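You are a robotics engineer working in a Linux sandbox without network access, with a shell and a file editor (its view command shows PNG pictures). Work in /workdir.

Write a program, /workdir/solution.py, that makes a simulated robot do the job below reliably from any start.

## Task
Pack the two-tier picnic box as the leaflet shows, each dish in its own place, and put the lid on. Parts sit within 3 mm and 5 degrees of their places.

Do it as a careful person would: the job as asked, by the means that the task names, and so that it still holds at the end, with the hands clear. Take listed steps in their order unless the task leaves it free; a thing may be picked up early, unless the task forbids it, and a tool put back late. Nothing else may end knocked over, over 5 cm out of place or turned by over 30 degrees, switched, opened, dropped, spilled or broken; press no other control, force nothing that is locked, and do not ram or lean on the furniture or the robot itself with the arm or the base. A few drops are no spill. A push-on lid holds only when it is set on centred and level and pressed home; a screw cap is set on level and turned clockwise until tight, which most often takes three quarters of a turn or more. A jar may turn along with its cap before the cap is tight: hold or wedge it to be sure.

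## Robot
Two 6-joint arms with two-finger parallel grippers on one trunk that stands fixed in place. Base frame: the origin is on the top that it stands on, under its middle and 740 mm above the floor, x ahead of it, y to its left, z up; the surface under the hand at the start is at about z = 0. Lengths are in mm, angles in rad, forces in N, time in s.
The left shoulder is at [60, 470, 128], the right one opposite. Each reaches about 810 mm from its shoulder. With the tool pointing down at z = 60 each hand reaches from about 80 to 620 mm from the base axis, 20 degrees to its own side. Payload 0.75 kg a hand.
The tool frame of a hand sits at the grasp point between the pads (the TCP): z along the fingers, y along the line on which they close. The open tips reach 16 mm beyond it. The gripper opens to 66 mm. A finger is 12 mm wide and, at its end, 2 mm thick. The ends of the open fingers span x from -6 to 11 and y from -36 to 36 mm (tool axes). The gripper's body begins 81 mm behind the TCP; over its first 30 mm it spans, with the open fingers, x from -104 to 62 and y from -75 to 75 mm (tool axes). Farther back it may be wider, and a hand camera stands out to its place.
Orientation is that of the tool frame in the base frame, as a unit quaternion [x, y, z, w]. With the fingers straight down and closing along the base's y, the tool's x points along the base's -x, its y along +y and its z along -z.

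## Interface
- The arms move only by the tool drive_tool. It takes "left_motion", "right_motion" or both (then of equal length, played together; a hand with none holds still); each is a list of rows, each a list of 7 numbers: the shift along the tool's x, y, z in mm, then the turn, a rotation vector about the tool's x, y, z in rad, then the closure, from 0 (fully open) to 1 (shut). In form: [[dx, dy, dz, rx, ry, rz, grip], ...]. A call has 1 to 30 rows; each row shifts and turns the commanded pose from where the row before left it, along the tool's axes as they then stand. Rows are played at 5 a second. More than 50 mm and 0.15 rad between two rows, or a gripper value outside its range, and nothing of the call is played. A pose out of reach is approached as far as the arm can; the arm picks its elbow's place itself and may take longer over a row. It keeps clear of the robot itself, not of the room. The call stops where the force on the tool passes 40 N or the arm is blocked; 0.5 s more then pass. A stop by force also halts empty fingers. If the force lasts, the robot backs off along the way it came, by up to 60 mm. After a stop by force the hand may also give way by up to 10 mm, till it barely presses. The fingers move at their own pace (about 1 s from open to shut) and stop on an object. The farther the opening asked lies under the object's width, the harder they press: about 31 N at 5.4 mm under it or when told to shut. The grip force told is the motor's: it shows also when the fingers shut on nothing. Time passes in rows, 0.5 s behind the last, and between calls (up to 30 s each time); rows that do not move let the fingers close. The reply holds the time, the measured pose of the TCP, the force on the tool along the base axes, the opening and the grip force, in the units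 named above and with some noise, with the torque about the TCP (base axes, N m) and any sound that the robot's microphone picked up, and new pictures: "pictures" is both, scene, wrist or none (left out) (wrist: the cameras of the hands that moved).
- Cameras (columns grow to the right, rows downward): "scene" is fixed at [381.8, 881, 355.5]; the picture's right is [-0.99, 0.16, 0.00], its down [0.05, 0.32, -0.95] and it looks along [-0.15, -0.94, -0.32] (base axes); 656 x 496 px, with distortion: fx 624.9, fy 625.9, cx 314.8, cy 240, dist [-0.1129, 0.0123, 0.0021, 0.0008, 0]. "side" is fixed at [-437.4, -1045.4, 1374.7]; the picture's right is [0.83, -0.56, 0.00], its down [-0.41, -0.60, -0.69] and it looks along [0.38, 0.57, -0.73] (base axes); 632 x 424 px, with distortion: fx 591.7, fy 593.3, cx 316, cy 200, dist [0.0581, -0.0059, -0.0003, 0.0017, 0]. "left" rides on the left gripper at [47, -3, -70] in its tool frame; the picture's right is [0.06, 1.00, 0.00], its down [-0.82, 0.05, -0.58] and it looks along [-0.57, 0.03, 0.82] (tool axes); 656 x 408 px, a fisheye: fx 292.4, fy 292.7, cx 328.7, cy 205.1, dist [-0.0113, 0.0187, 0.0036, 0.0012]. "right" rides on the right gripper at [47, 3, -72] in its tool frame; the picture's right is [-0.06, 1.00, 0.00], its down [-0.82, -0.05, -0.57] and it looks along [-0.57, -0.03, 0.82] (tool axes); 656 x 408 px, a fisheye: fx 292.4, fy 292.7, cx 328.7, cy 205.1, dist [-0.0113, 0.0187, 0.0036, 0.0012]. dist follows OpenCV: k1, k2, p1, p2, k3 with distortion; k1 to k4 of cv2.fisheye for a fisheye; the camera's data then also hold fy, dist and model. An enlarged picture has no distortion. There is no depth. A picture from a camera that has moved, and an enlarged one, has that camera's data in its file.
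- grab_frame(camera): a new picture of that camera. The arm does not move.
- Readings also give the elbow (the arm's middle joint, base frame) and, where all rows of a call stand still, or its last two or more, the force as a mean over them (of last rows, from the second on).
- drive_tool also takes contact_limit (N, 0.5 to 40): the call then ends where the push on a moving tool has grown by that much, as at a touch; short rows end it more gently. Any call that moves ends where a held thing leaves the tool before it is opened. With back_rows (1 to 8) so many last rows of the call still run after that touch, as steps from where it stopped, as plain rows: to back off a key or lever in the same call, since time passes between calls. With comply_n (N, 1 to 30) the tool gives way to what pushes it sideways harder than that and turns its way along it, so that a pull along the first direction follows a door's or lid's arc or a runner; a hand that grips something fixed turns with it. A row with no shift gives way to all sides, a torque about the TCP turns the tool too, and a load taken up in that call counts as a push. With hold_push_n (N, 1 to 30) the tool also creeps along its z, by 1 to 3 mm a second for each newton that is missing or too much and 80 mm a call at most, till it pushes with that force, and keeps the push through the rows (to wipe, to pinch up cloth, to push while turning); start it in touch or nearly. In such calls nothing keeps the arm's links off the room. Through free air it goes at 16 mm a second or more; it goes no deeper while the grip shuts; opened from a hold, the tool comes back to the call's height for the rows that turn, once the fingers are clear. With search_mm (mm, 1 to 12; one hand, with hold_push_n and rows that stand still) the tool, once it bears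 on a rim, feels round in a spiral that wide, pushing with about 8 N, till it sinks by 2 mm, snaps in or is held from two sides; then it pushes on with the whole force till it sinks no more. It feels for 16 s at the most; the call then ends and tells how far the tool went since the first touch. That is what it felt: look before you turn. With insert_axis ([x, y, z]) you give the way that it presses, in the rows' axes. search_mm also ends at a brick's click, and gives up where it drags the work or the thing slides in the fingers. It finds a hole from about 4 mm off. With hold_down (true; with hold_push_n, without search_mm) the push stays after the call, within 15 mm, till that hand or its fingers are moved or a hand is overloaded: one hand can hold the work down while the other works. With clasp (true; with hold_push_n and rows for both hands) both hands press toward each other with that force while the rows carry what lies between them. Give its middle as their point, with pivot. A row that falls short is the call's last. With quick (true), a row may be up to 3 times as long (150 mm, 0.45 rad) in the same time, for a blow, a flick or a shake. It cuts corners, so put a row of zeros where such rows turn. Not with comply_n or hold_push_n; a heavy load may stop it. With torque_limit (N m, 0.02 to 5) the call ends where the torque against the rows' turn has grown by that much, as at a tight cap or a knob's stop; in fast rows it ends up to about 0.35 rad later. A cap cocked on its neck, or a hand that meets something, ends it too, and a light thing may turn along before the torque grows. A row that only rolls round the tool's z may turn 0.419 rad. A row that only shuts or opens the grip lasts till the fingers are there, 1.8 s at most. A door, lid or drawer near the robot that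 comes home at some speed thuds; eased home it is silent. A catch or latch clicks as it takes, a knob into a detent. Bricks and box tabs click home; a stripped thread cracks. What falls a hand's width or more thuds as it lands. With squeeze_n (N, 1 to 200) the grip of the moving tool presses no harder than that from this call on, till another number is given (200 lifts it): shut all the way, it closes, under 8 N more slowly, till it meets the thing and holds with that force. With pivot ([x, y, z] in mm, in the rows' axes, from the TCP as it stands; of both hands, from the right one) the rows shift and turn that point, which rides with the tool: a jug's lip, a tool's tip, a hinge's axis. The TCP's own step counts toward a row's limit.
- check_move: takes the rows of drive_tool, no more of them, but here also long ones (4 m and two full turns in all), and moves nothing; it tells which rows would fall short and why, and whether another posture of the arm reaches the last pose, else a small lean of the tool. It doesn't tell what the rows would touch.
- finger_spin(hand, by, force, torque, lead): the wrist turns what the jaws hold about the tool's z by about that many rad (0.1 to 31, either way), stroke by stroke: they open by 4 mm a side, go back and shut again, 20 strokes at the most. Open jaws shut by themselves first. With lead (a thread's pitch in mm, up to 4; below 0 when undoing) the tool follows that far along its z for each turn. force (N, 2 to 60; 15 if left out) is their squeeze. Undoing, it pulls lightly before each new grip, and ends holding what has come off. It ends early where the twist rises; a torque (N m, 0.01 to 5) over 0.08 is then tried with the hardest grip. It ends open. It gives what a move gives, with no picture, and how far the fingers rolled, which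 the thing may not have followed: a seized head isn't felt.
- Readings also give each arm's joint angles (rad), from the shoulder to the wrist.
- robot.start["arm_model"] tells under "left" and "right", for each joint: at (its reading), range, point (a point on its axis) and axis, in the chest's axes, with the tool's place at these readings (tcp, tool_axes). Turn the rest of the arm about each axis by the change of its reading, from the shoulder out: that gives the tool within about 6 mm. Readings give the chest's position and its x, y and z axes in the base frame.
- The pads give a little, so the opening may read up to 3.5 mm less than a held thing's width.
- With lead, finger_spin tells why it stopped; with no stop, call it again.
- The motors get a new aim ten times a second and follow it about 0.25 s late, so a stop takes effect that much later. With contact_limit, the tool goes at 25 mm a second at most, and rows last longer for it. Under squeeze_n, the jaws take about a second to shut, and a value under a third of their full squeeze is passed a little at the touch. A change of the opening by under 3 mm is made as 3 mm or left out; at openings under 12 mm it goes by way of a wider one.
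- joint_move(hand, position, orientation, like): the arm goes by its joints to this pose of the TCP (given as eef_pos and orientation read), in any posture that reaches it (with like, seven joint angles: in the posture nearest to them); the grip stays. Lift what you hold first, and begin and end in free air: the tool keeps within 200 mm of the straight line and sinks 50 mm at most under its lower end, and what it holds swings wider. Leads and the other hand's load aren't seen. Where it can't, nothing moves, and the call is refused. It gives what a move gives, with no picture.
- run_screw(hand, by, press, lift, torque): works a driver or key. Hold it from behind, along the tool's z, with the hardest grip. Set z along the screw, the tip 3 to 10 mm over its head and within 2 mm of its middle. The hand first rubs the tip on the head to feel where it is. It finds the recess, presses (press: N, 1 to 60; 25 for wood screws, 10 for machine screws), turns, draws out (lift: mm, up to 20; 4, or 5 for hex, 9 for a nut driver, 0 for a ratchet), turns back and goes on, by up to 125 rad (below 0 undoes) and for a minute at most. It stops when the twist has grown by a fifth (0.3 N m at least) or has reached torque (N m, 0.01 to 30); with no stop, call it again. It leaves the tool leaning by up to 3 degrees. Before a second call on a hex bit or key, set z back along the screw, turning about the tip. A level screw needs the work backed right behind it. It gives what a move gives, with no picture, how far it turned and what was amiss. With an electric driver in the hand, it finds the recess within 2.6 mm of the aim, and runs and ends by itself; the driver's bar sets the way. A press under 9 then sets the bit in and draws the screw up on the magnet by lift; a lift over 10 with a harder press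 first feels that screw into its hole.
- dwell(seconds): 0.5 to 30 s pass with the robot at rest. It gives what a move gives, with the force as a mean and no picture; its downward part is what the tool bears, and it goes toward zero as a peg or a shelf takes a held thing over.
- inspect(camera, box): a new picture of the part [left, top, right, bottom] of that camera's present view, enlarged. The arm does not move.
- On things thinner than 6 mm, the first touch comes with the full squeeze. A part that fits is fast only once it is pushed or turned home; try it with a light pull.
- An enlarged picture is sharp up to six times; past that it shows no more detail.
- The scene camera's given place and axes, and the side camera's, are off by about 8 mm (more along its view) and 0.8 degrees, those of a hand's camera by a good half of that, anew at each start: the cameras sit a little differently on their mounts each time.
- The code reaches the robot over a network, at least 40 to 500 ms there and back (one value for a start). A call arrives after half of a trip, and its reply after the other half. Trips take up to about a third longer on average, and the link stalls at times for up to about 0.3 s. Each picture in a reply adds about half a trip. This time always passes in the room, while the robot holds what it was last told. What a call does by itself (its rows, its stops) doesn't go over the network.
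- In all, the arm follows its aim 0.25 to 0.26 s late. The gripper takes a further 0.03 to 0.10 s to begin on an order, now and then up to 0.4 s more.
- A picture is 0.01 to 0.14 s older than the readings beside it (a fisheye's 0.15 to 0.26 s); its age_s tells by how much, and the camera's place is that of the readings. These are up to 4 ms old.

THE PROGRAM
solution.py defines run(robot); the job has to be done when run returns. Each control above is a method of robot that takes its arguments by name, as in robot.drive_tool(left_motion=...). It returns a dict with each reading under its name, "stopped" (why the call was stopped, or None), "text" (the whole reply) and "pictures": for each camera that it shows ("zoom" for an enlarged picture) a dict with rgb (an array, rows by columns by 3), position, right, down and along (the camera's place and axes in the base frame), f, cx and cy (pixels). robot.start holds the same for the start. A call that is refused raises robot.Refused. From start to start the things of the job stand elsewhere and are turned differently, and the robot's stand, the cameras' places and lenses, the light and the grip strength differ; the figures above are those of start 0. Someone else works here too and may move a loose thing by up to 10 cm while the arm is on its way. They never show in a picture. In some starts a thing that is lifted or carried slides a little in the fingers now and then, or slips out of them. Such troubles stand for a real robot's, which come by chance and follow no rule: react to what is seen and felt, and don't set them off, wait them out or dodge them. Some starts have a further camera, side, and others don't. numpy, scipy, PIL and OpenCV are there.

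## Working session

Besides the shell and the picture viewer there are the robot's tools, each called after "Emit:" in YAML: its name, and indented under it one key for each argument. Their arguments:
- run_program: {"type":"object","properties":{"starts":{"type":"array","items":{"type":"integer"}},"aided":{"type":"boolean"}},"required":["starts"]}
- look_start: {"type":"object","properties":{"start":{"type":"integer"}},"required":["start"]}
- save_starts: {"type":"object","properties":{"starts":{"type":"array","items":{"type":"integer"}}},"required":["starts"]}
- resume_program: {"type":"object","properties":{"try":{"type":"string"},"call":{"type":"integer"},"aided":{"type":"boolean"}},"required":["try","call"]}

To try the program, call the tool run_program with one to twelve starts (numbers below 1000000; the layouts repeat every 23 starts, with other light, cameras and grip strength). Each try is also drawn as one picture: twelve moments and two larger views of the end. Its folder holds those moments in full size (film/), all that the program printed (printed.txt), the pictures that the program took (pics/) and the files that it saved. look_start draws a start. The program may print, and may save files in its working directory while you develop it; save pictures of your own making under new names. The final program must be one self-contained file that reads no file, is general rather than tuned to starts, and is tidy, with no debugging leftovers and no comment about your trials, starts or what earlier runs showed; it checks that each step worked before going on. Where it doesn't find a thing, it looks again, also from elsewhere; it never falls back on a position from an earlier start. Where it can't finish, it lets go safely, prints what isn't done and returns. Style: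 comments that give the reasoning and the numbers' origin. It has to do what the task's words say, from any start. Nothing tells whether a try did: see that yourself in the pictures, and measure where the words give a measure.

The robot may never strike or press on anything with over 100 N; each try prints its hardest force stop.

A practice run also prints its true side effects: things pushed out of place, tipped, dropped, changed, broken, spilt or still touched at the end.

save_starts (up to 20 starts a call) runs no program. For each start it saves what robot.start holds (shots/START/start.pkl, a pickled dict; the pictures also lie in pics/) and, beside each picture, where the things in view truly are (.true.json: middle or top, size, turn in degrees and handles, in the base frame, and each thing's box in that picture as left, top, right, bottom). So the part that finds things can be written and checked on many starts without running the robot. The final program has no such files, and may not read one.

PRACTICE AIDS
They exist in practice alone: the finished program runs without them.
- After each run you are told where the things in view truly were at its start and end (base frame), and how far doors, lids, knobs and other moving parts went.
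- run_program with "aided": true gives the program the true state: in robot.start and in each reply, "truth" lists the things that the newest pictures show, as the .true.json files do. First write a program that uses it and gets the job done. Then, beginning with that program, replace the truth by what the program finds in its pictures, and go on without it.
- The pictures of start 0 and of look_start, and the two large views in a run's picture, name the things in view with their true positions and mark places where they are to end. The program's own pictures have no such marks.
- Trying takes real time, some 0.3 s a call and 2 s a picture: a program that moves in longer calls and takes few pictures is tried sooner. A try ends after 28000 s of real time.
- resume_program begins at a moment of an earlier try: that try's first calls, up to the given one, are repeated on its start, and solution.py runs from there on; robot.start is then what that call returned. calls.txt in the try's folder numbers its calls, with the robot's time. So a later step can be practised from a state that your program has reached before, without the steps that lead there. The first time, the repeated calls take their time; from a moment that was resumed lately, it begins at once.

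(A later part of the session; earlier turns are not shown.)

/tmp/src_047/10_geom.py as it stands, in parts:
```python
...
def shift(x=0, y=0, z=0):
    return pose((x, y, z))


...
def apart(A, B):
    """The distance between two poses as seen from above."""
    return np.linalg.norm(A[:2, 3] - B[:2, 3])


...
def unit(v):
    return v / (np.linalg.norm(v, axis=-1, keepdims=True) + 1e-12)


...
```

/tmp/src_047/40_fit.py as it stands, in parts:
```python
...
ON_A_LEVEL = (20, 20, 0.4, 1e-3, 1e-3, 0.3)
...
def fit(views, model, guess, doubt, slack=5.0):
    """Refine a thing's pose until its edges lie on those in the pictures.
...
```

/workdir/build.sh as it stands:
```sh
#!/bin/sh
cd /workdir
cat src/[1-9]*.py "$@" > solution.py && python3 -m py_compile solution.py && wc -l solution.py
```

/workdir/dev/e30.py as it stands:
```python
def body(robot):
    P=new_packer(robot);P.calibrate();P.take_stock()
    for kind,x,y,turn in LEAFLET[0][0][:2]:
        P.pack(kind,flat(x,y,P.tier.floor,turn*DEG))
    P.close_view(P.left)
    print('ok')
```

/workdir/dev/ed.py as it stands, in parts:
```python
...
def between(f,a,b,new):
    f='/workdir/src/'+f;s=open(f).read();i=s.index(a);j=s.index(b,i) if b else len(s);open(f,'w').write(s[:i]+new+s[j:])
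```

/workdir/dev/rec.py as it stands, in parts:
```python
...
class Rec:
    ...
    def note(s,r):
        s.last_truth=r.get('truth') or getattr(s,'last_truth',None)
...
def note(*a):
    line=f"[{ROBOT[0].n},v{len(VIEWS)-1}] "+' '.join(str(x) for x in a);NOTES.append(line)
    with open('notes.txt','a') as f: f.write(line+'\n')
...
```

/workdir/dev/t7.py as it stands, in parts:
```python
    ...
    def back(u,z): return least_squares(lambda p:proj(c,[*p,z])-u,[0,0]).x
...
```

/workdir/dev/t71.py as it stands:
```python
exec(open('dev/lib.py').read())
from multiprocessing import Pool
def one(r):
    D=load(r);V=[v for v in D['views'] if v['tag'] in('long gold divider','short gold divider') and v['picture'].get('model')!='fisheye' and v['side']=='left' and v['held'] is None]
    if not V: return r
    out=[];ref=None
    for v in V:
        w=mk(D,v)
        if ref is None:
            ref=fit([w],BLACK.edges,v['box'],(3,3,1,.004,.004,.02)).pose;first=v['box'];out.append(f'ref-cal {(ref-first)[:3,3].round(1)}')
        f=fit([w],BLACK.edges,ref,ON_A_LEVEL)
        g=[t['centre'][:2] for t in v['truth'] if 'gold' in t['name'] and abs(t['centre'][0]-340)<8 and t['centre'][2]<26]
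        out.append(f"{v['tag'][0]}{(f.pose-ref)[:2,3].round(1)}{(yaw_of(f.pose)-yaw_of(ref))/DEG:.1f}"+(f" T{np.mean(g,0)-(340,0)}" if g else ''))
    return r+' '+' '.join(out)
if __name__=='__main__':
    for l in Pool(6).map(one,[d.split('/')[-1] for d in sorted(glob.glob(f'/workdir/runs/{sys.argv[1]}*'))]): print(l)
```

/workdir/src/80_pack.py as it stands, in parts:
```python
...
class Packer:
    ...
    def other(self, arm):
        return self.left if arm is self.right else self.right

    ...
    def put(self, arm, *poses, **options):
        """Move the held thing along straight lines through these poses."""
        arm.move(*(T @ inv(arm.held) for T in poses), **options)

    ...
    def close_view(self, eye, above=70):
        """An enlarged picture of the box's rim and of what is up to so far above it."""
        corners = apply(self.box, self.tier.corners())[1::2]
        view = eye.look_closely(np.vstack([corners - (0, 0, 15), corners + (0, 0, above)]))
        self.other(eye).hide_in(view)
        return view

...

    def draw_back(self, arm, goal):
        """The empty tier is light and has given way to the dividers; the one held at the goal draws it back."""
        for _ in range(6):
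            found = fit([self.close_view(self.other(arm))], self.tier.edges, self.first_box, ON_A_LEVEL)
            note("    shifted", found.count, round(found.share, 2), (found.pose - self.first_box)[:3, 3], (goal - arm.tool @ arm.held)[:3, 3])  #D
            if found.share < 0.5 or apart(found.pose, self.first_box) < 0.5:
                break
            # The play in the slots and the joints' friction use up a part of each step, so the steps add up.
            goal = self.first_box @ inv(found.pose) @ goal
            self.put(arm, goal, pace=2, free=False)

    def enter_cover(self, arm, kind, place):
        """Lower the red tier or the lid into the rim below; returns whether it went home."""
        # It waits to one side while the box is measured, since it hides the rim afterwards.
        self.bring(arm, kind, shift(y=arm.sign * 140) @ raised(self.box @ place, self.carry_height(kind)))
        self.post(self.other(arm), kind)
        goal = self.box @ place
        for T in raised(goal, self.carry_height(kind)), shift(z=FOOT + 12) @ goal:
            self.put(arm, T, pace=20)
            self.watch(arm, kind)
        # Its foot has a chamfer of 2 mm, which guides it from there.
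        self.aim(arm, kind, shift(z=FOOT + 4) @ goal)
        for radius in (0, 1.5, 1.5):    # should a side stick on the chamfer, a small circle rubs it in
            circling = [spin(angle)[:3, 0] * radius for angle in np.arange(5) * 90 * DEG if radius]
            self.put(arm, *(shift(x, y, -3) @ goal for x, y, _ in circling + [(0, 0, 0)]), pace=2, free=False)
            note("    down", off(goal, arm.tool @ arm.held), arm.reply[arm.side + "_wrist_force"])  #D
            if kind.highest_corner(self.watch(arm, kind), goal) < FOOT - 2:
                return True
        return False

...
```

Emit:
run_program:
  starts: [65,69,72,78,82,88]
  aided: true

```text
start 65: the program ran to its end; ended at 250 s after 140 calls; force stops 0; side effects: none; picture: runs/048_start65/film.png
truly, at the start (base frame, mm): red tier middle [338.0, -237.0, 29.0], turned -97.0 degrees; black lid middle [157.0, 231.0, 21.0], turned -95.0 degrees; long gold divider middle [150.0, -18.0, 25.0], turned -109.0 degrees; short gold divider middle [188.0, -31.0, 25.0], turned -109.0 degrees; green divider middle [112.0, -5.0, 25.0], turned -109.0 degrees; black bean cup middle [191.0, -161.0, 17.0], turned 96.0 degrees; green bean cup middle [188.0, -316.0, 17.0], turned 104.0 degrees; potato salad cup middle [107.0, -159.0, 17.0], turned 80.0 degrees; carrot salad cup middle [194.0, -446.0, 17.0], turned 82.0 degrees; rice barrel middle [318.0, 240.0, 19.0], turned -83.0 degrees; rice barrel middle [314.0, 315.0, 19.0], turned -90.0 degrees; rice barrel middle [309.0, 390.0, 19.0], turned -85.0 degrees; sushi roll middle [398.0, 224.0, 18.0], turned 93.0 degrees; sushi roll middle [395.0, 288.0, 18.0], turned 163.0 degrees; sushi roll middle [391.0, 352.0, 18.0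], turned -127.0 degrees; sushi roll middle [387.0, 416.0, 18.0], turned -57.0 degrees
truly, at the end (base frame, mm): red tier middle [338.0, -237.0, 29.0], turned -97.0 degrees; black lid middle [157.0, 231.0, 21.0], turned -95.0 degrees; long gold divider middle [340.0, -1.0, 24.0], turned -90.0 degrees; short gold divider middle [340.0, -1.0, 24.0], turned 180.0 degrees; green divider middle [113.0, -5.0, 25.0], turned -109.0 degrees; black bean cup middle [191.0, -161.0, 17.0], turned 96.0 degrees; green bean cup middle [188.0, -316.0, 17.0], turned 104.0 degrees; potato salad cup middle [107.0, -159.0, 17.0], turned 80.0 degrees; carrot salad cup middle [194.0, -446.0, 17.0], turned 82.0 degrees; rice barrel middle [318.0, 240.0, 19.0], turned -83.0 degrees; rice barrel middle [314.0, 315.0, 19.0], turned -90.0 degrees; rice barrel middle [309.0, 390.0, 19.0], turned -85.0 degrees; sushi roll middle [398.0, 224.0, 18.0], turned 93.0 degrees; sushi roll middle [395.0, 288.0, 18.0], turned 163.0 degrees; sushi roll middle [391.0, 352.0, 18.0], turned -127.0 degrees; sushi roll middle [387.0, 416.0, 18.0], turned -57.0 degrees
long gold divider: the right arm was stopped: stopped in row 5 (right hand): the held thing left the tool; the commanded pose is now the measured one
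ok

start 69: the program ran to its end; ended at 205 s after 121 calls; force stops 0; side effects: none; picture: runs/048_start69/film.png
truly, at the start (base frame, mm): red tier middle [366.0, -277.0, 29.0], turned -76.0 degrees; black lid middle [63.0, 236.0, 21.0], turned -79.0 degrees; long gold divider middle [145.0, -9.0, 25.0], turned -109.0 degrees; short gold divider middle [183.0, -22.0, 25.0], turned -109.0 degrees; green divider middle [107.0, 4.0, 25.0], turned -109.0 degrees; black bean cup middle [200.0, -158.0, 17.0], turned 83.0 degrees; green bean cup middle [166.0, -318.0, 17.0], turned 89.0 degrees; potato salad cup middle [132.0, -236.0, 17.0], turned 77.0 degrees; carrot salad cup middle [220.0, -440.0, 17.0], turned 90.0 degrees; rice barrel middle [317.0, 223.0, 19.0], turned -90.0 degrees; rice barrel middle [321.0, 298.0, 19.0], turned -97.0 degrees; rice barrel middle [326.0, 373.0, 19.0], turned -92.0 degrees; sushi roll middle [394.0, 197.0, 18.0], turned 86.0 degrees; sushi roll middle [398.0, 261.0, 18.0], turned 156.0 degrees; sushi roll middle [402.0, 325.0, 18.0], turned -134.0 degrees; sushi roll middle [406.0, 389.0, 18.0], turned -64.0 degrees
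truly, at the end (base frame, mm): red tier middle [366.0, -277.0, 29.0], turned -76.0 degrees; black lid middle [63.0, 236.0, 21.0], turned -79.0 degrees; long gold divider middle [339.0, 0.0, 24.0], turned -90.0 degrees; short gold divider middle [340.0, 0.0, 24.0], turned 180.0 degrees; green divider middle [107.0, 4.0, 25.0], turned -109.0 degrees; black bean cup middle [200.0, -158.0, 17.0], turned 83.0 degrees; green bean cup middle [166.0, -318.0, 17.0], turned 89.0 degrees; potato salad cup middle [132.0, -236.0, 17.0], turned 77.0 degrees; carrot salad cup middle [220.0, -440.0, 17.0], turned 90.0 degrees; rice barrel middle [317.0, 223.0, 19.0], turned -90.0 degrees; rice barrel middle [321.0, 298.0, 19.0], turned -97.0 degrees; rice barrel middle [326.0, 373.0, 19.0], turned -92.0 degrees; sushi roll middle [394.0, 197.0, 18.0], turned 86.0 degrees; sushi roll middle [398.0, 261.0, 18.0], turned 156.0 degrees; sushi roll middle [402.0, 325.0, 18.0], turned -134.0 degrees; sushi roll middle [406.0, 389.0, 18.0], turned -64.0 degrees
ok

start 72: the program ran to its end; ended at 222 s after 138 calls; force stops 0; side effects: none; picture: runs/048_start72/film.png
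truly, at the start (base frame, mm): red tier middle [381.0, -231.0, 29.0], turned -101.0 degrees; black lid middle [113.0, 244.0, 21.0], turned -90.0 degrees; long gold divider middle [165.0, -8.0, 25.0], turned -94.0 degrees; short gold divider middle [205.0, -11.0, 25.0], turned -94.0 degrees; green divider middle [125.0, -5.0, 25.0], turned -94.0 degrees; black bean cup middle [225.0, -170.0, 17.0], turned 91.0 degrees; green bean cup middle [209.0, -318.0, 17.0], turned 86.0 degrees; potato salad cup middle [102.0, -194.0, 17.0], turned 116.0 degrees; carrot salad cup middle [307.0, -461.0, 17.0], turned 86.0 degrees; rice barrel middle [332.0, 196.0, 19.0], turned -82.0 degrees; rice barrel middle [328.0, 270.0, 19.0], turned -89.0 degrees; rice barrel middle [323.0, 345.0, 19.0], turned -84.0 degrees; sushi roll middle [413.0, 180.0, 18.0], turned 94.0 degrees; sushi roll middle [409.0, 244.0, 18.0], turned 164.0 degrees; sushi roll middle [404.0, 307.0, 18.0], turned -126.0 degrees; sushi roll middle [400.0, 371.0, 18.0], turned -56.0 degrees
truly, at the end (base frame, mm): red tier middle [381.0, -231.0, 29.0], turned -101.0 degrees; black lid middle [113.0, 244.0, 21.0], turned -90.0 degrees; long gold divider middle [341.0, -1.0, 24.0], turned -90.0 degrees; short gold divider middle [342.0, -1.0, 24.0], turned 180.0 degrees; green divider middle [125.0, -5.0, 25.0], turned -94.0 degrees; black bean cup middle [225.0, -170.0, 17.0], turned 91.0 degrees; green bean cup middle [209.0, -318.0, 17.0], turned 86.0 degrees; potato salad cup middle [102.0, -194.0, 17.0], turned 116.0 degrees; carrot salad cup middle [307.0, -461.0, 17.0], turned 86.0 degrees; rice barrel middle [332.0, 196.0, 19.0], turned -82.0 degrees; rice barrel middle [328.0, 270.0, 19.0],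 turned -89.0 degrees; rice barrel middle [323.0, 345.0, 19.0], turned -84.0 degrees; sushi roll middle [413.0, 180.0, 18.0], turned 94.0 degrees; sushi roll middle [409.0, 244.0, 18.0], turned 164.0 degrees; sushi roll middle [404.0, 307.0, 18.0], turned -126.0 degrees; sushi roll middle [400.0, 371.0, 18.0], turned -56.0 degrees
ok

start 78: the program ran to its end; ended at 254 s after 117 calls; force stops 0; side effects: none; picture: runs/048_start78/film.png
truly, at the start (base frame, mm): red tier middle [385.0, -223.0, 29.0], turned -89.0 degrees; black lid middle [121.0, 227.0, 21.0], turned -90.0 degrees; long gold divider middle [167.0, 12.0, 25.0], turned -91.0 degrees; short gold divider middle [207.0, 12.0, 25.0], turned -91.0 degrees; green divider middle [127.0, 13.0, 25.0], turned -91.0 degrees; black bean cup middle [256.0, -153.0, 17.0], turned 89.0 degrees; green bean cup middle [101.0, -247.0, 17.0], turned 68.0 degrees; potato salad cup middle [208.0, -276.0, 17.0], turned 119.0 degrees; carrot salad cup middle [90.0, -331.0, 17.0], turned 86.0 degrees; rice barrel middle [333.0, 237.0, 19.0], turned -75.0 degrees; rice barrel middle [319.0, 311.0, 19.0], turned -82.0 degrees; rice barrel middle [304.0, 385.0, 19.0], turned -77.0 degrees; sushi roll middle [415.0, 232.0, 18.0], turned 101.0 degrees; sushi roll middle [402.0, 295.0, 18.0], turned 171.0 degrees; sushi roll middle [390.0, 358.0, 18.0], turned -119.0 degrees; sushi roll middle [377.0, 421.0, 18.0], turned -49.0 degrees
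truly, at the end (base frame, mm): red tier middle [385.0, -223.0, 29.0], turned -89.0 degrees; black lid middle [121.0, 227.0, 21.0], turned -90.0 degrees; long gold divider middle [339.0, 0.0, 24.0], turned -90.0 degrees; short gold divider middle [340.0, 0.0, 24.0], turned -180.0 degrees; green divider middle [127.0, 13.0, 25.0], turned -91.0 degrees; black bean cup middle [256.0, -153.0, 17.0], turned 89.0 degrees; green bean cup middle [101.0, -247.0, 17.0], turned 68.0 degrees; potato salad cup middle [208.0, -276.0, 17.0], turned 119.0 degrees; carrot salad cup middle [90.0, -331.0, 17.0], turned 86.0 degrees; rice barrel middle [333.0, 237.0, 19.0], turned -75.0 degrees; rice barrel middle [319.0, 311.0, 19.0], turned -82.0 degrees; rice barrel middle [304.0, 385.0, 19.0], turned -77.0 degrees; sushi roll middle [415.0, 232.0, 18.0], turned 101.0 degrees; sushi roll middle [402.0, 295.0, 18.0], turned 171.0 degrees; sushi roll middle [390.0, 358.0, 18.0], turned -119.0 degrees; sushi roll middle [377.0, 421.0, 18.0], turned -49.0 degrees
ok

start 82: the program ran to its end; ended at 277 s after 138 calls; force stops 0; side effects: none; picture: runs/048_start82/film.png
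truly, at the start (base frame, mm): red tier middle [354.0, -263.0, 29.0], turned -104.0 degrees; black lid middle [139.0, 250.0, 21.0], turned -96.0 degrees; long gold divider middle [152.0, 9.0, 25.0], turned -70.0 degrees; short gold divider middle [189.0, 22.0, 25.0], turned -70.0 degrees; green divider middle [114.0, -4.0, 25.0], turned -70.0 degrees; black bean cup middle [200.0, -150.0, 17.0], turned 69.0 degrees; green bean cup middle [105.0, -221.0, 17.0], turned 81.0 degrees; potato salad cup middle [185.0, -255.0, 17.0], turned 65.0 degrees; carrot salad cup middle [136.0, -351.0, 17.0], turned 109.0 degrees; rice barrel middle [294.0, 188.0, 19.0], turned -86.0 degrees; rice barrel middle [295.0, 263.0, 19.0], turned -93.0 degrees; rice barrel middle [296.0, 338.0, 19.0], turned -88.0 degrees; sushi roll middle [373.0, 167.0, 18.0], turned 90.0 degrees; sushi roll middle [374.0, 231.0, 18.0], turned 160.0 degrees; sushi roll middle [374.0, 295.0, 18.0], turned -130.0 degrees; sushi roll middle [375.0, 359.0, 18.0], turned -60.0 degrees
truly, at the end (base frame, mm): red tier middle [354.0, -263.0, 29.0], turned -104.0 degrees; black lid middle [139.0, 250.0, 21.0], turned -96.0 degrees; long gold divider middle [340.0, 0.0, 24.0], turned -90.0 degrees; short gold divider middle [340.0, 0.0, 24.0], turned -180.0 degrees; green divider middle [113.0, -5.0, 25.0], turned -71.0 degrees; black bean cup middle [200.0, -150.0, 17.0], turned 69.0 degrees; green bean cup middle [105.0, -221.0, 17.0], turned 81.0 degrees; potato salad cup middle [185.0, -255.0, 17.0], turned 65.0 degrees; carrot salad cup middle [136.0, -351.0, 17.0], turned 109.0 degrees; rice barrel middle [294.0, 188.0, 19.0], turned -86.0 degrees; rice barrel middle [295.0, 263.0, 19.0], turned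 -93.0 degrees; rice barrel middle [296.0, 338.0, 19.0], turned -88.0 degrees; sushi roll middle [373.0, 167.0, 18.0], turned 90.0 degrees; sushi roll middle [374.0, 231.0, 18.0], turned 160.0 degrees; sushi roll middle [374.0, 295.0, 18.0], turned -130.0 degrees; sushi roll middle [375.0, 359.0, 18.0], turned -60.0 degrees
ok

start 88: the program ran to its end; ended at 203 s after 128 calls; force stops 0; side effects: none; picture: runs/048_start88/film.png
truly, at the start (base frame, mm): red tier middle [338.0, -237.0, 29.0], turned -97.0 degrees; black lid middle [157.0, 231.0, 21.0], turned -95.0 degrees; long gold divider middle [150.0, -18.0, 25.0], turned -109.0 degrees; short gold divider middle [188.0, -31.0, 25.0], turned -109.0 degrees; green divider middle [112.0, -5.0, 25.0], turned -109.0 degrees; black bean cup middle [191.0, -161.0, 17.0], turned 96.0 degrees; green bean cup middle [188.0, -316.0, 17.0], turned 104.0 degrees; potato salad cup middle [107.0, -159.0, 17.0], turned 80.0 degrees; carrot salad cup middle [194.0, -446.0, 17.0], turned 82.0 degrees; rice barrel middle [318.0, 240.0, 19.0], turned -83.0 degrees; rice barrel middle [314.0, 315.0, 19.0], turned -90.0 degrees; rice barrel middle [309.0, 390.0, 19.0], turned -85.0 degrees; sushi roll middle [398.0, 224.0, 18.0], turned 93.0 degrees; sushi roll middle [395.0, 288.0, 18.0], turned 163.0 degrees; sushi roll middle [391.0, 352.0, 18.0], turned -127.0 degrees; sushi roll middle [387.0, 416.0, 18.0], turned -57.0 degrees
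truly, at the end (base frame, mm): red tier middle [338.0, -237.0, 29.0], turned -97.0 degrees; black lid middle [157.0, 231.0, 21.0], turned -95.0 degrees; long gold divider middle [340.0, 0.0, 24.0], turned -90.0 degrees; short gold divider middle [340.0, 1.0, 24.0], turned 180.0 degrees; green divider middle [113.0, -5.0, 25.0], turned -109.0 degrees; black bean cup middle [191.0, -161.0, 17.0], turned 96.0 degrees; green bean cup middle [188.0, -316.0, 17.0], turned 104.0 degrees; potato salad cup middle [107.0, -159.0, 17.0], turned 80.0 degrees; carrot salad cup middle [194.0, -446.0, 17.0], turned 82.0 degrees; rice barrel middle [318.0, 240.0, 19.0], turned -83.0 degrees; rice barrel middle [314.0, 315.0, 19.0], turned -90.0 degrees; rice barrel middle [309.0, 390.0, 19.0], turned -85.0 degrees; sushi roll middle [398.0, 224.0, 18.0], turned 93.0 degrees; sushi roll middle [395.0, 288.0, 18.0], turned 163.0 degrees; sushi roll middle [391.0, 352.0, 18.0], turned -127.0 degrees; sushi roll middle [387.0, 416.0, 18.0], turned -57.0 degrees
ok
```

```bash
cd /workdir && for s in 65 69 72 78 82 88; do echo == $s; grep -A12 -B1 "shifted" runs/048_start$s/notes.txt | grep -E "shifted|down|TROUBLE|result" | cut -c1-130; done;  python3 dev/t71.py 048 | sed -E 's/ l\[.*T\[[^]]*\] (s\[[^s]*s\[[^s]*)$/ \1/'
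```

```text
== 65
[133,v38]     down [ 0.9 -0.7 -0.  -0.1 -0.1 -0.1] [1.8, 2.7, 14.6]
[134,v39]     shifted 98 1.0 [-0.  -0.3  0. ] [-0.9  0.7  0. ]
[139,v41]   result [ 0.  -0.4 -0.1 -0.4  1.3 -0.3]
== 69
[103,v33]     down [ 0.9 -0.4 -0.7  0.  -0.2  0.2] [-1.2, -2.4, 3.8]
[104,v34]     shifted 98 1.0 [0.1 0.8 0.1] [-0.8  0.4  0.7]
[106,v35]     shifted 98 1.0 [0.1 0.8 0.1] [-0.9 -0.4  0.4]
[108,v36]     shifted 97 0.99 [-0.2  0.6  0.1] [-0.7 -0.  -0.2]
[110,v37]     shifted 98 1.0 [-0.3  0.6  0.1] [-0.3 -0.7 -0.2]
[112,v38]     shifted 97 0.99 [-0.7  0.1  0.1] [ 0.5 -0.7 -0.8]
[114,v39]     shifted 99 1.0 [-0.7  0.   0.1] [ 0.8 -1.  -1.2]
[120,v41]   result [ 0.  -1.1  0.3 -1.3 -0.  -0.1]
== 72
[120,v38]     down [ 0.4 -0.2 -1.3 -0.2  0.   0.1] [0.9, -0.5, 2.4]
[121,v39]     shifted 97 1.0 [-2.9  1.5  0.2] [-0.4  0.2  1.3]
[123,v40]     shifted 97 1.0 [-2.9  1.5  0.2] [ 2.3 -0.9  0.7]
[125,v41]     shifted 97 1.0 [-2.8  1.6  0.2] [ 4.6 -2.5  0.5]
[127,v42]     shifted 98 1.0 [ 0.9 -0.5  0.2] [ 4.  -1.6  0.4]
[129,v43]     shifted 97 1.0 [ 1.2 -0.6  0.2] [ 2.6 -1.5  0.3]
[131,v44]     shifted 97 1.0 [ 1.6 -0.8  0.2] [ 1.1 -0.4  0.2]
[137,v46]   result [ 0.  -0.5  0.2 -0.7  0.4 -0.2]
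== 78
[99,v33]     down [ 0.4 -0.6 -0.1  0.1  0.  -0.2] [0.4, -0.5, 8.8]
[100,v34]     shifted 98 1.0 [ 0.   1.8 -0. ] [-0.4  0.6  0.2]
[102,v35]     shifted 98 1.0 [0.  1.8 0. ] [-0.5 -1.2  0.1]
[104,v36]     shifted 99 1.0 [-0.5  0.9  0. ] [ 0.1 -1.8 -0.9]
[106,v37]     shifted 99 1.0 [-0.5  0.8  0. ] [ 0.6 -2.6 -0.9]
[108,v38]     shifted 99 1.0 [-0.6 -0.1  0. ] [ 1.  -2.7 -1.4]
[110,v39]     shifted 99 1.0 [-0.5 -0.4  0. ] [ 0.9 -2.2 -1.4]
[116,v41]   result [ 0.  -0.4  0.4 -0.9  0.1 -0.1]
== 82
[120,v37]     down [ 1.   0.2 -0.2  0.  -0.3  0.1] [1.5, 0.2, 5.5]
[121,v38]     shifted 97 1.0 [-0.5  1.9  0.1] [-1.  -0.2  0.2]
[123,v39]     shifted 97 1.0 [-0.5  2.   0.1] [-0.7 -2.4 -1.5]
[125,v40]     shifted 98 1.0 [-1.2  0.9  0.2] [ 0.7 -2.9 -3. ]
[127,v41]     shifted 97 0.99 [-1.2  0.9  0.2] [ 1.9 -3.9 -3. ]
[129,v42]     shifted 97 0.99 [-0.9  0.   0.2] [ 2.1 -3.9 -1.2]
[131,v43]     shifted 97 0.99 [-0.9 -0.   0.2] [ 3.2 -3.5 -1.2]
[137,v45]   result [ 0.  -0.6 -0.  -0.5  0.2 -0.1]
== 88
[110,v33]     down [ 0.3 -1.4 -0.4  0.  -0.1 -0. ] [1.0, 1.3, 11.1]
[111,v34]     shifted 99 1.0 [-0.9 -0.3  0.1] [-0.3  1.4  0.4]
[113,v35]     shifted 99 1.0 [-0.8 -0.3  0.1] [0.5 1.2 0.1]
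[115,v36]     shifted 99 1.0 [-0.7  0.1  0.1] [ 1.4  1.3 -0.4]
[117,v37]     shifted 99 1.0 [-0.7  0.1  0.1] [ 2.1  1.  -0.5]
[119,v38]     shifted 100 1.0 [-0.7  0.2  0.2] [ 2.   0.8 -0.2]
[121,v39]     shifted 100 1.0 [-0.6  0.3  0.1] [ 2.6  0.5 -0.4]
[127,v41]   result [-0.   0.1  0.2  0.1 -0.4  0.2]
048_start65 ref-cal [0.9 0.2 0.8] s[-0.  0.]0.0 T[0. 0.] s[-0.  0.]0.0 T[0. 0.] s[-0.1  0. ]0.0 T[0. 0.] s[0.1 0.1]-0.0 T[0. 0.] s[-0.1  0.2]-0.0 T[ 0. -1.] s[-0.   0.1]-0.0 T[ 0. -1.] s[-0.   0.1]-0.0 T[ 0. -1.]
048_start69 ref-cal [0.3 0.2 0. ] s[-1.  -0.1]0.2 T[-0.5  0. ] s[-1.  -0.1]0.2 T[-0.5  0. ]
048_start72 ref-cal [0.1 0.2 0.2] s[ 1.5 -0.9]0.0 T[ 1.5 -1. ] s[ 1.5 -0.9]0.0 T[ 1.5 -1. ]
048_start78 ref-cal [ 0.4 -0.1  0. ] s[-0.9 -0.3]0.2 T[-0.5  0. ] s[-1.  -0.4]0.1 T[-0.5  0. ]
048_start82 ref-cal [-0.3  0.2  0.2] s[-0.5 -0.4]0.2 T[0. 0.] s[-0.5 -0.4]0.3 T[0. 0.]
048_start88 ref-cal [-0.1  0.1  0.1] s[-0.6  0.3]-0.1 T[0.  0.5] s[-0.6  0.3]-0.1 T[0.  0.5]
```

```bash
cd /workdir && cat > /tmp/p.py <<'EOF'
exec(open('/workdir/dev/ed.py').read())
between('80_pack.py','    def draw_back(','    def enter_cover(','''    def draw_back(self, arm, goal):
        """The empty tier is light and has given way to the dividers; the one held at the goal draws it back."""
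        for _ in range(12):
            found = fit([self.close_view(self.other(arm))], self.tier.edges, self.first_box, ON_A_LEVEL)
            note("    shifted", found.count, round(found.share, 2), (found.pose - self.first_box)[:3, 3], (goal - arm.tool @ arm.held)[:3, 3])  #D
            if found.share < 0.5 or apart(found.pose, self.first_box) < 0.6:
                break
            # Play and friction take up the first few millimetres. Steps of one keep it from overshooting then.
            goal = shift(*unit((self.first_box - found.pose)[:2, 3])) @ goal
            self.put(arm, goal, pace=2, free=False)

''')
EOF
python3 /tmp/p.py && ./build.sh dev/rec.py dev/e30.py
```

```text
2115 solution.py
```

Emit:
run_program:
  starts: [69,71,72,78,82,88]
  aided: true

```text
start 69: the program ran to its end; ended at 196 s after 108 calls; force stops 0; side effects: none; picture: runs/049_start69/film.png
truly, at the start (base frame, mm): red tier middle [366.0, -277.0, 29.0], turned -76.0 degrees; black lid middle [63.0, 236.0, 21.0], turned -79.0 degrees; long gold divider middle [145.0, -9.0, 25.0], turned -109.0 degrees; short gold divider middle [183.0, -22.0, 25.0], turned -109.0 degrees; green divider middle [107.0, 4.0, 25.0], turned -109.0 degrees; black bean cup middle [200.0, -158.0, 17.0], turned 83.0 degrees; green bean cup middle [166.0, -318.0, 17.0], turned 89.0 degrees; potato salad cup middle [132.0, -236.0, 17.0], turned 77.0 degrees; carrot salad cup middle [220.0, -440.0, 17.0], turned 90.0 degrees; rice barrel middle [317.0, 223.0, 19.0], turned -90.0 degrees; rice barrel middle [321.0, 298.0, 19.0], turned -97.0 degrees; rice barrel middle [326.0, 373.0, 19.0], turned -92.0 degrees; sushi roll middle [394.0, 197.0, 18.0], turned 86.0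 degrees; sushi roll middle [398.0, 261.0, 18.0], turned 156.0 degrees; sushi roll middle [402.0, 325.0, 18.0], turned -134.0 degrees; sushi roll middle [406.0, 389.0, 18.0], turned -64.0 degrees
truly, at the end (base frame, mm): red tier middle [366.0, -277.0, 29.0], turned -76.0 degrees; black lid middle [63.0, 236.0, 21.0], turned -79.0 degrees; long gold divider middle [340.0, 1.0, 24.0], turned -90.0 degrees; short gold divider middle [339.0, 0.0, 24.0], turned 180.0 degrees; green divider middle [105.0, 4.0, 25.0], turned -109.0 degrees; black bean cup middle [200.0, -158.0, 17.0], turned 83.0 degrees; green bean cup middle [166.0, -318.0, 17.0], turned 89.0 degrees; potato salad cup middle [132.0, -236.0, 17.0], turned 77.0 degrees; carrot salad cup middle [220.0, -440.0, 17.0], turned 90.0 degrees; rice barrel middle [317.0, 223.0, 19.0], turned -90.0 degrees; rice barrel middle [321.0, 298.0, 19.0], turned -97.0 degrees; rice barrel middle [326.0, 373.0, 19.0], turned -92.0 degrees; sushi roll middle [394.0, 197.0, 18.0], turned 86.0 degrees; sushi roll middle [398.0, 261.0, 18.0], turned 156.0 degrees; sushi roll middle [402.0, 325.0, 18.0], turned -134.0 degrees; sushi roll middle [406.0, 389.0, 18.0], turned -64.0 degrees
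ok

start 71: the program ran to its end; ended at 222 s after 126 calls; force stops 0; side effects: none; picture: runs/049_start71/film.png
truly, at the start (base frame, mm): red tier middle [380.0, -249.0, 29.0], turned -79.0 degrees; black lid middle [148.0, 251.0, 21.0], turned -102.0 degrees; long gold divider middle [136.0, 12.0, 25.0], turned -115.0 degrees; short gold divider middle [172.0, -5.0, 25.0], turned -115.0 degrees; green divider middle [100.0, 29.0, 25.0], turned -115.0 degrees; black bean cup middle [208.0, -119.0, 17.0], turned 97.0 degrees; green bean cup middle [225.0, -323.0, 17.0], turned 94.0 degrees; potato salad cup middle [126.0, -198.0, 17.0], turned 102.0 degrees; carrot salad cup middle [78.0, -320.0, 17.0], turned 73.0 degrees; rice barrel middle [353.0, 231.0, 19.0], turned -86.0 degrees; rice barrel middle [353.0, 306.0, 19.0], turned -93.0 degrees; rice barrel middle [353.0, 381.0, 19.0], turned -88.0 degrees; sushi roll middle [432.0, 211.0, 18.0], turned 90.0 degrees; sushi roll middle [432.0, 275.0, 18.0], turned 160.0 degrees; sushi roll middle [432.0, 339.0, 18.0], turned -130.0 degrees; sushi roll middle [432.0, 403.0, 18.0], turned -60.0 degrees
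truly, at the end (base frame, mm): red tier middle [380.0, -249.0, 29.0], turned -79.0 degrees; black lid middle [148.0, 251.0, 21.0], turned -102.0 degrees; long gold divider middle [340.0, 1.0, 24.0], turned -90.0 degrees; short gold divider middle [339.0, 1.0, 24.0], turned 180.0 degrees; green divider middle [107.0, 26.0, 25.0], turned -115.0 degrees; black bean cup middle [208.0, -119.0, 17.0], turned 97.0 degrees; green bean cup middle [225.0, -323.0, 17.0], turned 94.0 degrees; potato salad cup middle [126.0, -198.0, 17.0], turned 102.0 degrees; carrot salad cup middle [78.0, -320.0, 17.0], turned 73.0 degrees; rice barrel middle [353.0, 231.0, 19.0], turned -86.0 degrees; rice barrel middle [353.0, 306.0, 19.0], turned -93.0 degrees; rice barrel middle [353.0, 381.0, 19.0], turned -88.0 degrees; sushi roll middle [432.0, 211.0, 18.0], turned 90.0 degrees; sushi roll middle [432.0, 275.0, 18.0], turned 160.0 degrees; sushi roll middle [432.0, 339.0, 18.0], turned -130.0 degrees; sushi roll middle [432.0, 403.0, 18.0], turned -60.0 degrees
ok

start 72: the program ran to its end; ended at 197 s after 116 calls; force stops 0; side effects: none; picture: runs/049_start72/film.png
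truly, at the start (base frame, mm): red tier middle [381.0, -231.0, 29.0], turned -101.0 degrees; black lid middle [113.0, 244.0, 21.0], turned -90.0 degrees; long gold divider middle [165.0, -8.0, 25.0], turned -94.0 degrees; short gold divider middle [205.0, -11.0, 25.0], turned -94.0 degrees; green divider middle [125.0, -5.0, 25.0], turned -94.0 degrees; black bean cup middle [225.0, -170.0, 17.0], turned 91.0 degrees; green bean cup middle [209.0, -318.0, 17.0], turned 86.0 degrees; potato salad cup middle [102.0, -194.0, 17.0], turned 116.0 degrees; carrot salad cup middle [307.0, -461.0, 17.0], turned 86.0 degrees; rice barrel middle [332.0, 196.0, 19.0], turned -82.0 degrees; rice barrel middle [328.0, 270.0, 19.0], turned -89.0 degrees; rice barrel middle [323.0, 345.0, 19.0], turned -84.0 degrees; sushi roll middle [413.0, 180.0, 18.0], turned 94.0 degrees; sushi roll middle [409.0, 244.0, 18.0], turned 164.0 degrees; sushi roll middle [404.0, 307.0, 18.0], turned -126.0 degrees; sushi roll middle [400.0, 371.0, 18.0], turned -56.0 degrees
truly, at the end (base frame, mm): red tier middle [381.0, -231.0, 29.0], turned -101.0 degrees; black lid middle [113.0, 244.0, 21.0], turned -90.0 degrees; long gold divider middle [340.0, 0.0, 24.0], turned -90.0 degrees; short gold divider middle [339.0, 0.0, 24.0], turned 180.0 degrees; green divider middle [125.0, -5.0, 25.0], turned -94.0 degrees; black bean cup middle [225.0, -170.0, 17.0], turned 91.0 degrees; green bean cup middle [209.0, -318.0, 17.0], turned 86.0 degrees; potato salad cup middle [102.0, -194.0, 17.0], turned 116.0 degrees; carrot salad cup middle [307.0, -461.0, 17.0], turned 86.0 degrees; rice barrel middle [332.0, 196.0, 19.0], turned -82.0 degrees; rice barrel middle [328.0, 270.0, 19.0], turned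 -89.0 degrees; rice barrel middle [323.0, 345.0, 19.0], turned -84.0 degrees; sushi roll middle [413.0, 180.0, 18.0], turned 94.0 degrees; sushi roll middle [409.0, 244.0, 18.0], turned 164.0 degrees; sushi roll middle [404.0, 307.0, 18.0], turned -126.0 degrees; sushi roll middle [400.0, 371.0, 18.0], turned -56.0 degrees
ok

start 78: the program ran to its end; ended at 264 s after 124 calls; force stops 0; side effects: none; picture: runs/049_start78/film.png
truly, at the start (base frame, mm): red tier middle [385.0, -223.0, 29.0], turned -89.0 degrees; black lid middle [121.0, 227.0, 21.0], turned -90.0 degrees; long gold divider middle [167.0, 12.0, 25.0], turned -91.0 degrees; short gold divider middle [207.0, 12.0, 25.0], turned -91.0 degrees; green divider middle [127.0, 13.0, 25.0], turned -91.0 degrees; black bean cup middle [256.0, -153.0, 17.0], turned 89.0 degrees; green bean cup middle [101.0, -247.0, 17.0], turned 68.0 degrees; potato salad cup middle [208.0, -276.0, 17.0], turned 119.0 degrees; carrot salad cup middle [90.0, -331.0, 17.0], turned 86.0 degrees; rice barrel middle [333.0, 237.0, 19.0], turned -75.0 degrees; rice barrel middle [319.0, 311.0, 19.0], turned -82.0 degrees; rice barrel middle [304.0, 385.0, 19.0], turned -77.0 degrees; sushi roll middle [415.0, 232.0, 18.0], turned 101.0 degrees; sushi roll middle [402.0, 295.0, 18.0], turned 171.0 degrees; sushi roll middle [390.0, 358.0, 18.0], turned -119.0 degrees; sushi roll middle [377.0, 421.0, 18.0], turned -49.0 degrees
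truly, at the end (base frame, mm): red tier middle [385.0, -223.0, 29.0], turned -89.0 degrees; black lid middle [121.0, 227.0, 21.0], turned -90.0 degrees; long gold divider middle [340.0, 0.0, 24.0], turned -90.0 degrees; short gold divider middle [340.0, 0.0, 24.0], turned 180.0 degrees; green divider middle [128.0, 13.0, 25.0], turned -91.0 degrees; black bean cup middle [256.0, -153.0, 17.0], turned 89.0 degrees; green bean cup middle [101.0, -247.0, 17.0], turned 68.0 degrees; potato salad cup middle [208.0, -276.0, 17.0], turned 119.0 degrees; carrot salad cup middle [90.0, -331.0, 17.0], turned 86.0 degrees; rice barrel middle [333.0, 237.0, 19.0], turned -75.0 degrees; rice barrel middle [319.0, 311.0, 19.0], turned -82.0 degrees; rice barrel middle [304.0, 385.0, 19.0], turned -77.0 degrees; sushi roll middle [415.0, 232.0, 18.0], turned 101.0 degrees; sushi roll middle [402.0, 295.0, 18.0], turned 171.0 degrees; sushi roll middle [390.0, 358.0, 18.0], turned -119.0 degrees; sushi roll middle [377.0, 421.0, 18.0], turned -49.0 degrees
ok

start 82: the program ran to its end; ended at 258 s after 129 calls; force stops 0; side effects: none; picture: runs/049_start82/film.png
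truly, at the start (base frame, mm): red tier middle [354.0, -263.0, 29.0], turned -104.0 degrees; black lid middle [139.0, 250.0, 21.0], turned -96.0 degrees; long gold divider middle [152.0, 9.0, 25.0], turned -70.0 degrees; short gold divider middle [189.0, 22.0, 25.0], turned -70.0 degrees; green divider middle [114.0, -4.0, 25.0], turned -70.0 degrees; black bean cup middle [200.0, -150.0, 17.0], turned 69.0 degrees; green bean cup middle [105.0, -221.0, 17.0], turned 81.0 degrees; potato salad cup middle [185.0, -255.0, 17.0], turned 65.0 degrees; carrot salad cup middle [136.0, -351.0, 17.0], turned 109.0 degrees; rice barrel middle [294.0, 188.0, 19.0], turned -86.0 degrees; rice barrel middle [295.0, 263.0, 19.0], turned -93.0 degrees; rice barrel middle [296.0, 338.0, 19.0], turned -88.0 degrees; sushi roll middle [373.0, 167.0, 18.0], turned 90.0 degrees; sushi roll middle [374.0, 231.0, 18.0], turned 160.0 degrees; sushi roll middle [374.0, 295.0, 18.0], turned -130.0 degrees; sushi roll middle [375.0, 359.0, 18.0], turned -60.0 degrees
truly, at the end (base frame, mm): red tier middle [354.0, -263.0, 29.0], turned -104.0 degrees; black lid middle [139.0, 250.0, 21.0], turned -96.0 degrees; long gold divider middle [340.0, 0.0, 24.0], turned -90.0 degrees; short gold divider middle [340.0, 0.0, 24.0], turned 180.0 degrees; green divider middle [113.0, -5.0, 25.0], turned -71.0 degrees; black bean cup middle [200.0, -150.0, 17.0], turned 69.0 degrees; green bean cup middle [105.0, -221.0, 17.0], turned 81.0 degrees; potato salad cup middle [185.0, -255.0, 17.0], turned 65.0 degrees; carrot salad cup middle [136.0, -351.0, 17.0], turned 109.0 degrees; rice barrel middle [294.0, 188.0, 19.0], turned -86.0 degrees; rice barrel middle [295.0, 263.0, 19.0], turned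 -93.0 degrees; rice barrel middle [296.0, 338.0, 19.0], turned -88.0 degrees; sushi roll middle [373.0, 167.0, 18.0], turned 90.0 degrees; sushi roll middle [374.0, 231.0, 18.0], turned 160.0 degrees; sushi roll middle [374.0, 295.0, 18.0], turned -130.0 degrees; sushi roll middle [375.0, 359.0, 18.0], turned -60.0 degrees
ok

start 88: the program ran to its end; ended at 198 s after 118 calls; force stops 0; side effects: none; picture: runs/049_start88/film.png
truly, at the start (base frame, mm): red tier middle [338.0, -237.0, 29.0], turned -97.0 degrees; black lid middle [157.0, 231.0, 21.0], turned -95.0 degrees; long gold divider middle [150.0, -18.0, 25.0], turned -109.0 degrees; short gold divider middle [188.0, -31.0, 25.0], turned -109.0 degrees; green divider middle [112.0, -5.0, 25.0], turned -109.0 degrees; black bean cup middle [191.0, -161.0, 17.0], turned 96.0 degrees; green bean cup middle [188.0, -316.0, 17.0], turned 104.0 degrees; potato salad cup middle [107.0, -159.0, 17.0], turned 80.0 degrees; carrot salad cup middle [194.0, -446.0, 17.0], turned 82.0 degrees; rice barrel middle [318.0, 240.0, 19.0], turned -83.0 degrees; rice barrel middle [314.0, 315.0, 19.0], turned -90.0 degrees; rice barrel middle [309.0, 390.0, 19.0], turned -85.0 degrees; sushi roll middle [398.0, 224.0, 18.0], turned 93.0 degrees; sushi roll middle [395.0, 288.0, 18.0], turned 163.0 degrees; sushi roll middle [391.0, 352.0, 18.0], turned -127.0 degrees; sushi roll middle [387.0, 416.0, 18.0], turned -57.0 degrees
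truly, at the end (base frame, mm): red tier middle [338.0, -237.0, 29.0], turned -97.0 degrees; black lid middle [157.0, 231.0, 21.0], turned -95.0 degrees; long gold divider middle [340.0, 1.0, 24.0], turned -90.0 degrees; short gold divider middle [340.0, 1.0, 24.0], turned 180.0 degrees; green divider middle [112.0, -5.0, 25.0], turned -109.0 degrees; black bean cup middle [191.0, -161.0, 17.0], turned 96.0 degrees; green bean cup middle [188.0, -316.0, 17.0], turned 104.0 degrees; potato salad cup middle [107.0, -159.0, 17.0], turned 80.0 degrees; carrot salad cup middle [194.0, -446.0, 17.0], turned 82.0 degrees; rice barrel middle [318.0, 240.0, 19.0], turned -83.0 degrees; rice barrel middle [314.0, 315.0, 19.0], turned -90.0 degrees; rice barrel middle [309.0, 390.0, 19.0], turned -85.0 degrees; sushi roll middle [398.0, 224.0, 18.0], turned 93.0 degrees; sushi roll middle [395.0, 288.0, 18.0], turned 163.0 degrees; sushi roll middle [391.0, 352.0, 18.0], turned -127.0 degrees; sushi roll middle [387.0, 416.0, 18.0], turned -57.0 degrees
ok
```

```bash
cd /workdir && for s in 69 71 72 78 82 88; do echo == $s; grep -A12 -B1 "shifted" runs/049_start$s/notes.txt | grep -E "shifted|TROUBLE|result" | cut -d']' -f2- | sed -E 's/ +shifted [0-9]+ [0-9.]+//' | tr '\n' ';' | tr -s ' '; echo; done;  python3 dev/t71.py 049 | awk '{print $1, $(NF-6), $(NF-5), $(NF-4), $(NF-3),$(NF-2),$(NF-1),$NF}'
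```

```text
== 69
 [-0.2 0.1 0.1] [-0.3 0.7 0.5]; result [ 0. -0.9 0.1 -1.4 1.1 -0.3];
== 71
 [-0.1 0.5 0.1] [0.1 0.2 0.4]; result [-0. -0.4 -0. -0.9 0.5 -0.3];
== 72
 [-0.1 0.7 0.1] [-0.2 0.5 0.3]; [-0.3 0.4 0.2] [0.3 0.2 0.2]; result [ 0. -0.5 0.2 0.2 1.2 -0.1];
== 78
 [0.3 1.9 0. ] [-0.3 0.7 0.2]; [-0.6 1.3 0.1] [ 0.1 0.5 -0.3]; [-0.6 1.3 0. ] [ 0.7 -0.4 -0.8]; [-0.8 0.8 0. ] [ 1.4 -1.1 -1.2]; [-0.8 0.3 0. ] [ 1.9 -1.1 -0. ]; [-0.8 0.3 0. ] [ 2.9 -1.5 -0. ]; [-0.7 0.2 0.1] [ 3. -1.9 -0.3]; [-0.7 0.2 0.1] [ 3.8 -2.2 -0.4]; [-0.4 0.1 0. ] [ 4.7 -2.4 -0.5]; result [ 0. -0.7 0.5 -0.8 -0. 0.1];
== 82
 [-0.2 1.2 0.2] [-0.7 -0.3 0.8]; [-0.2 1.2 0.2] [-0.6 -1.5 0.7]; [-0.2 1.2 0.2] [-0.4 -2.2 0.4]; [-0.3 1. 0.2] [-0.2 -2.6 0.2]; [-0.7 0.2 0.2] [ 0.4 -2.6 -0.1]; [-0.8 -0.1 0.2] [ 1.5 -2.8 -0.2]; [-0.8 -0.3 0.2] [ 2.4 -2.3 0.5]; [-0.8 -0.3 0.2] [ 3.1 -2. 0.5]; [-0.7 -0.3 0.2] [ 3.7 -1.8 0.6]; [-0.5 -0.2 0.2] [ 4.6 -1.7 0.6]; result [-0. -0.1 0.1 -0.4 -0.5 0.1];
== 88
 [-0.2 0.5 0.1] [-0.6 0.3 0.1]; result [ 0. -0.6 0. -0.9 -0.1 0.2];
049_start69 0.4]0.0 T[-0.5 0.5] s[-0.1 0.4]0.0 T[-0.5 0.5]
049_start71 1. ] s[0.1 0.5]0.0 T[-0.5 1. ]
049_start72 0. ] s[-0.6 0.1]-0.0 T[-0.5 0. ]
049_start78 0.3]0.0 T[0. 0.] s[-0.4 0.3]0.0 T[0. 0.]
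049_start82 -0.4]-0.1 T[0. 0.] s[-0.5 -0.4]-0.0 T[0. 0.]
049_start88 0.3]0.0 T[0. 1.] s[-0.1 0.3]0.0 T[0. 1.]
```

```bash
cd /workdir && ./build.sh dev/rec.py dev/e15.py && cat dev/e15.py dev/n.sh dev/sum.py
```

```text
2110 solution.py
def body(robot): real_run(robot)
#!/bin/sh
# n.sh run from to : notes between call numbers
awk -v a=$2 -v b=$3 '{split(substr($1,2),x,",");if(x[1]+0>=a&&x[1]+0<=b)print}' runs/$1/notes.txt | sed -E 's/ +/ /g;s/\[ /[/g;s/ \]/]/g;s/array//' | cut -c1-170
import sys,glob,re,pickle,numpy as np
def judge(T):
    g=lambda n:[t for t in T if n in t['name']]
    L,S=g('long gold')[0],g('short gold')[0];c=(np.array(L['centre'][:2])+S['centre'][:2])/2;a=np.radians(L['yaw']%180-180)
    out=f"box {c} {np.degrees(a):.0f};";worst=0
    def err(t,x,y,z,c,a):
        e=np.array(t['centre'])-(c[0]+x*np.cos(a)-y*np.sin(a),c[1]+x*np.sin(a)+y*np.cos(a),z);return np.linalg.norm(e)
    E=[err(L,0,0,24,c,a),err(S,0,0,24,c,a)]+[err(g(n)[0],x,y,22,c,a) for n,x,y in(('potato',-47.5,37.5),('carrot',47.5,37.5),('black bean',-47.5,-37.5),('green bean',47.5,-37.5))]+[err(g('red')[0],0,0,75,c,a)]
    R=g('red')[0];c=R['centre'];a=np.radians(R['yaw']%180-180)
    E+=[err(g('green div')[0],0,0,76,c,a)]+[min(err(t,x,-37.5,72,c,a) for t in g('barrel')) for x in(58,0,-58)]+[min(err(t,x,37.5,71,c,a) for t in g('roll')) for x in(66,22,-22,-66)]+[err(g('lid')[0],0,0,119,c,a)]
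    return out+' '.join(f'{e:.1f}' for e in E)+f" | barrel yaw {[int(t['yaw']) for t in g('barrel')]} tilts {[t['tilt'] for t in T if t.get('tilt')]}"
for d in sorted(glob.glob(f'runs/{sys.argv[1]}*')):
    print('==',d);out='';N=open(d+'/notes.txt').read().split('\n')
    for l in N:
        b=l.split('] ',1)[-1].strip()
        if b.startswith('calibrated'): out+=re.sub(' +',' ',b)+'\n'
        if b.startswith('plan'): out+='p'
        if b.startswith('box') and 0: out+='.'
        if b.startswith('result'): v=[float(x) for x in re.findall(r'-?\d+\.?\d*',b)];out+=f'({v[0]:g},{v[1]:g},{v[2]:g})'
        if b.startswith('watch'): out+='w'
        if b.startswith('unsettled'): out+='u'
        if b.startswith('TROUBLE'): out+=f' !{l.split(",")[0][1:]}:{b[8:60]}! '
        if b.startswith('STATE') and 'ready' not in b: out+=' '+''.join(w[0] for w in b.split()[1:-2]).upper()+b.split()[-1]+'; '
    print(out[:1500])
    try:
        D=pickle.load(open(d+'/log.pkl','rb'));T={}
        for t in [x[3]['truth'] for x in D['log'] if x[3].get('truth')]:
            for n in {a['name'] for a in t}:
                same=[a for a in t if a['name']==n]
                if len(same)>=len(T.get(n,[])): T[n]=same
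        if T: print(judge(sum(T.values(),[])))
    except Exception as e: print(repr(e))
    try:
        last={}
        for n,name,k,r in D['log']:
            for t in r.get('truth') or []:
                if t.get('tilt',0)>8 and abs(last.get(t['name'],0)-t['tilt'])>8: last[t['name']]=t['tilt'];print('  tilted',n,t['name'],t['centre'],t['tilt'])
    except Exception as e: print(repr(e))
    C=[re.sub(r'np.float64|array| +(?=[ \]])|(?<=\[) +','',l.split('check ')[1]) for l in N if '  check' in l]
    E=np.array([[float(x) for x in re.findall(r'-?\d+\.?\d*',c.split('err')[1])][:2] for c in C if 'err' in c])
    if len(C): print('  check errs',np.hypot(*E.T).round(1),[c for c in C if 'None' in c])
```

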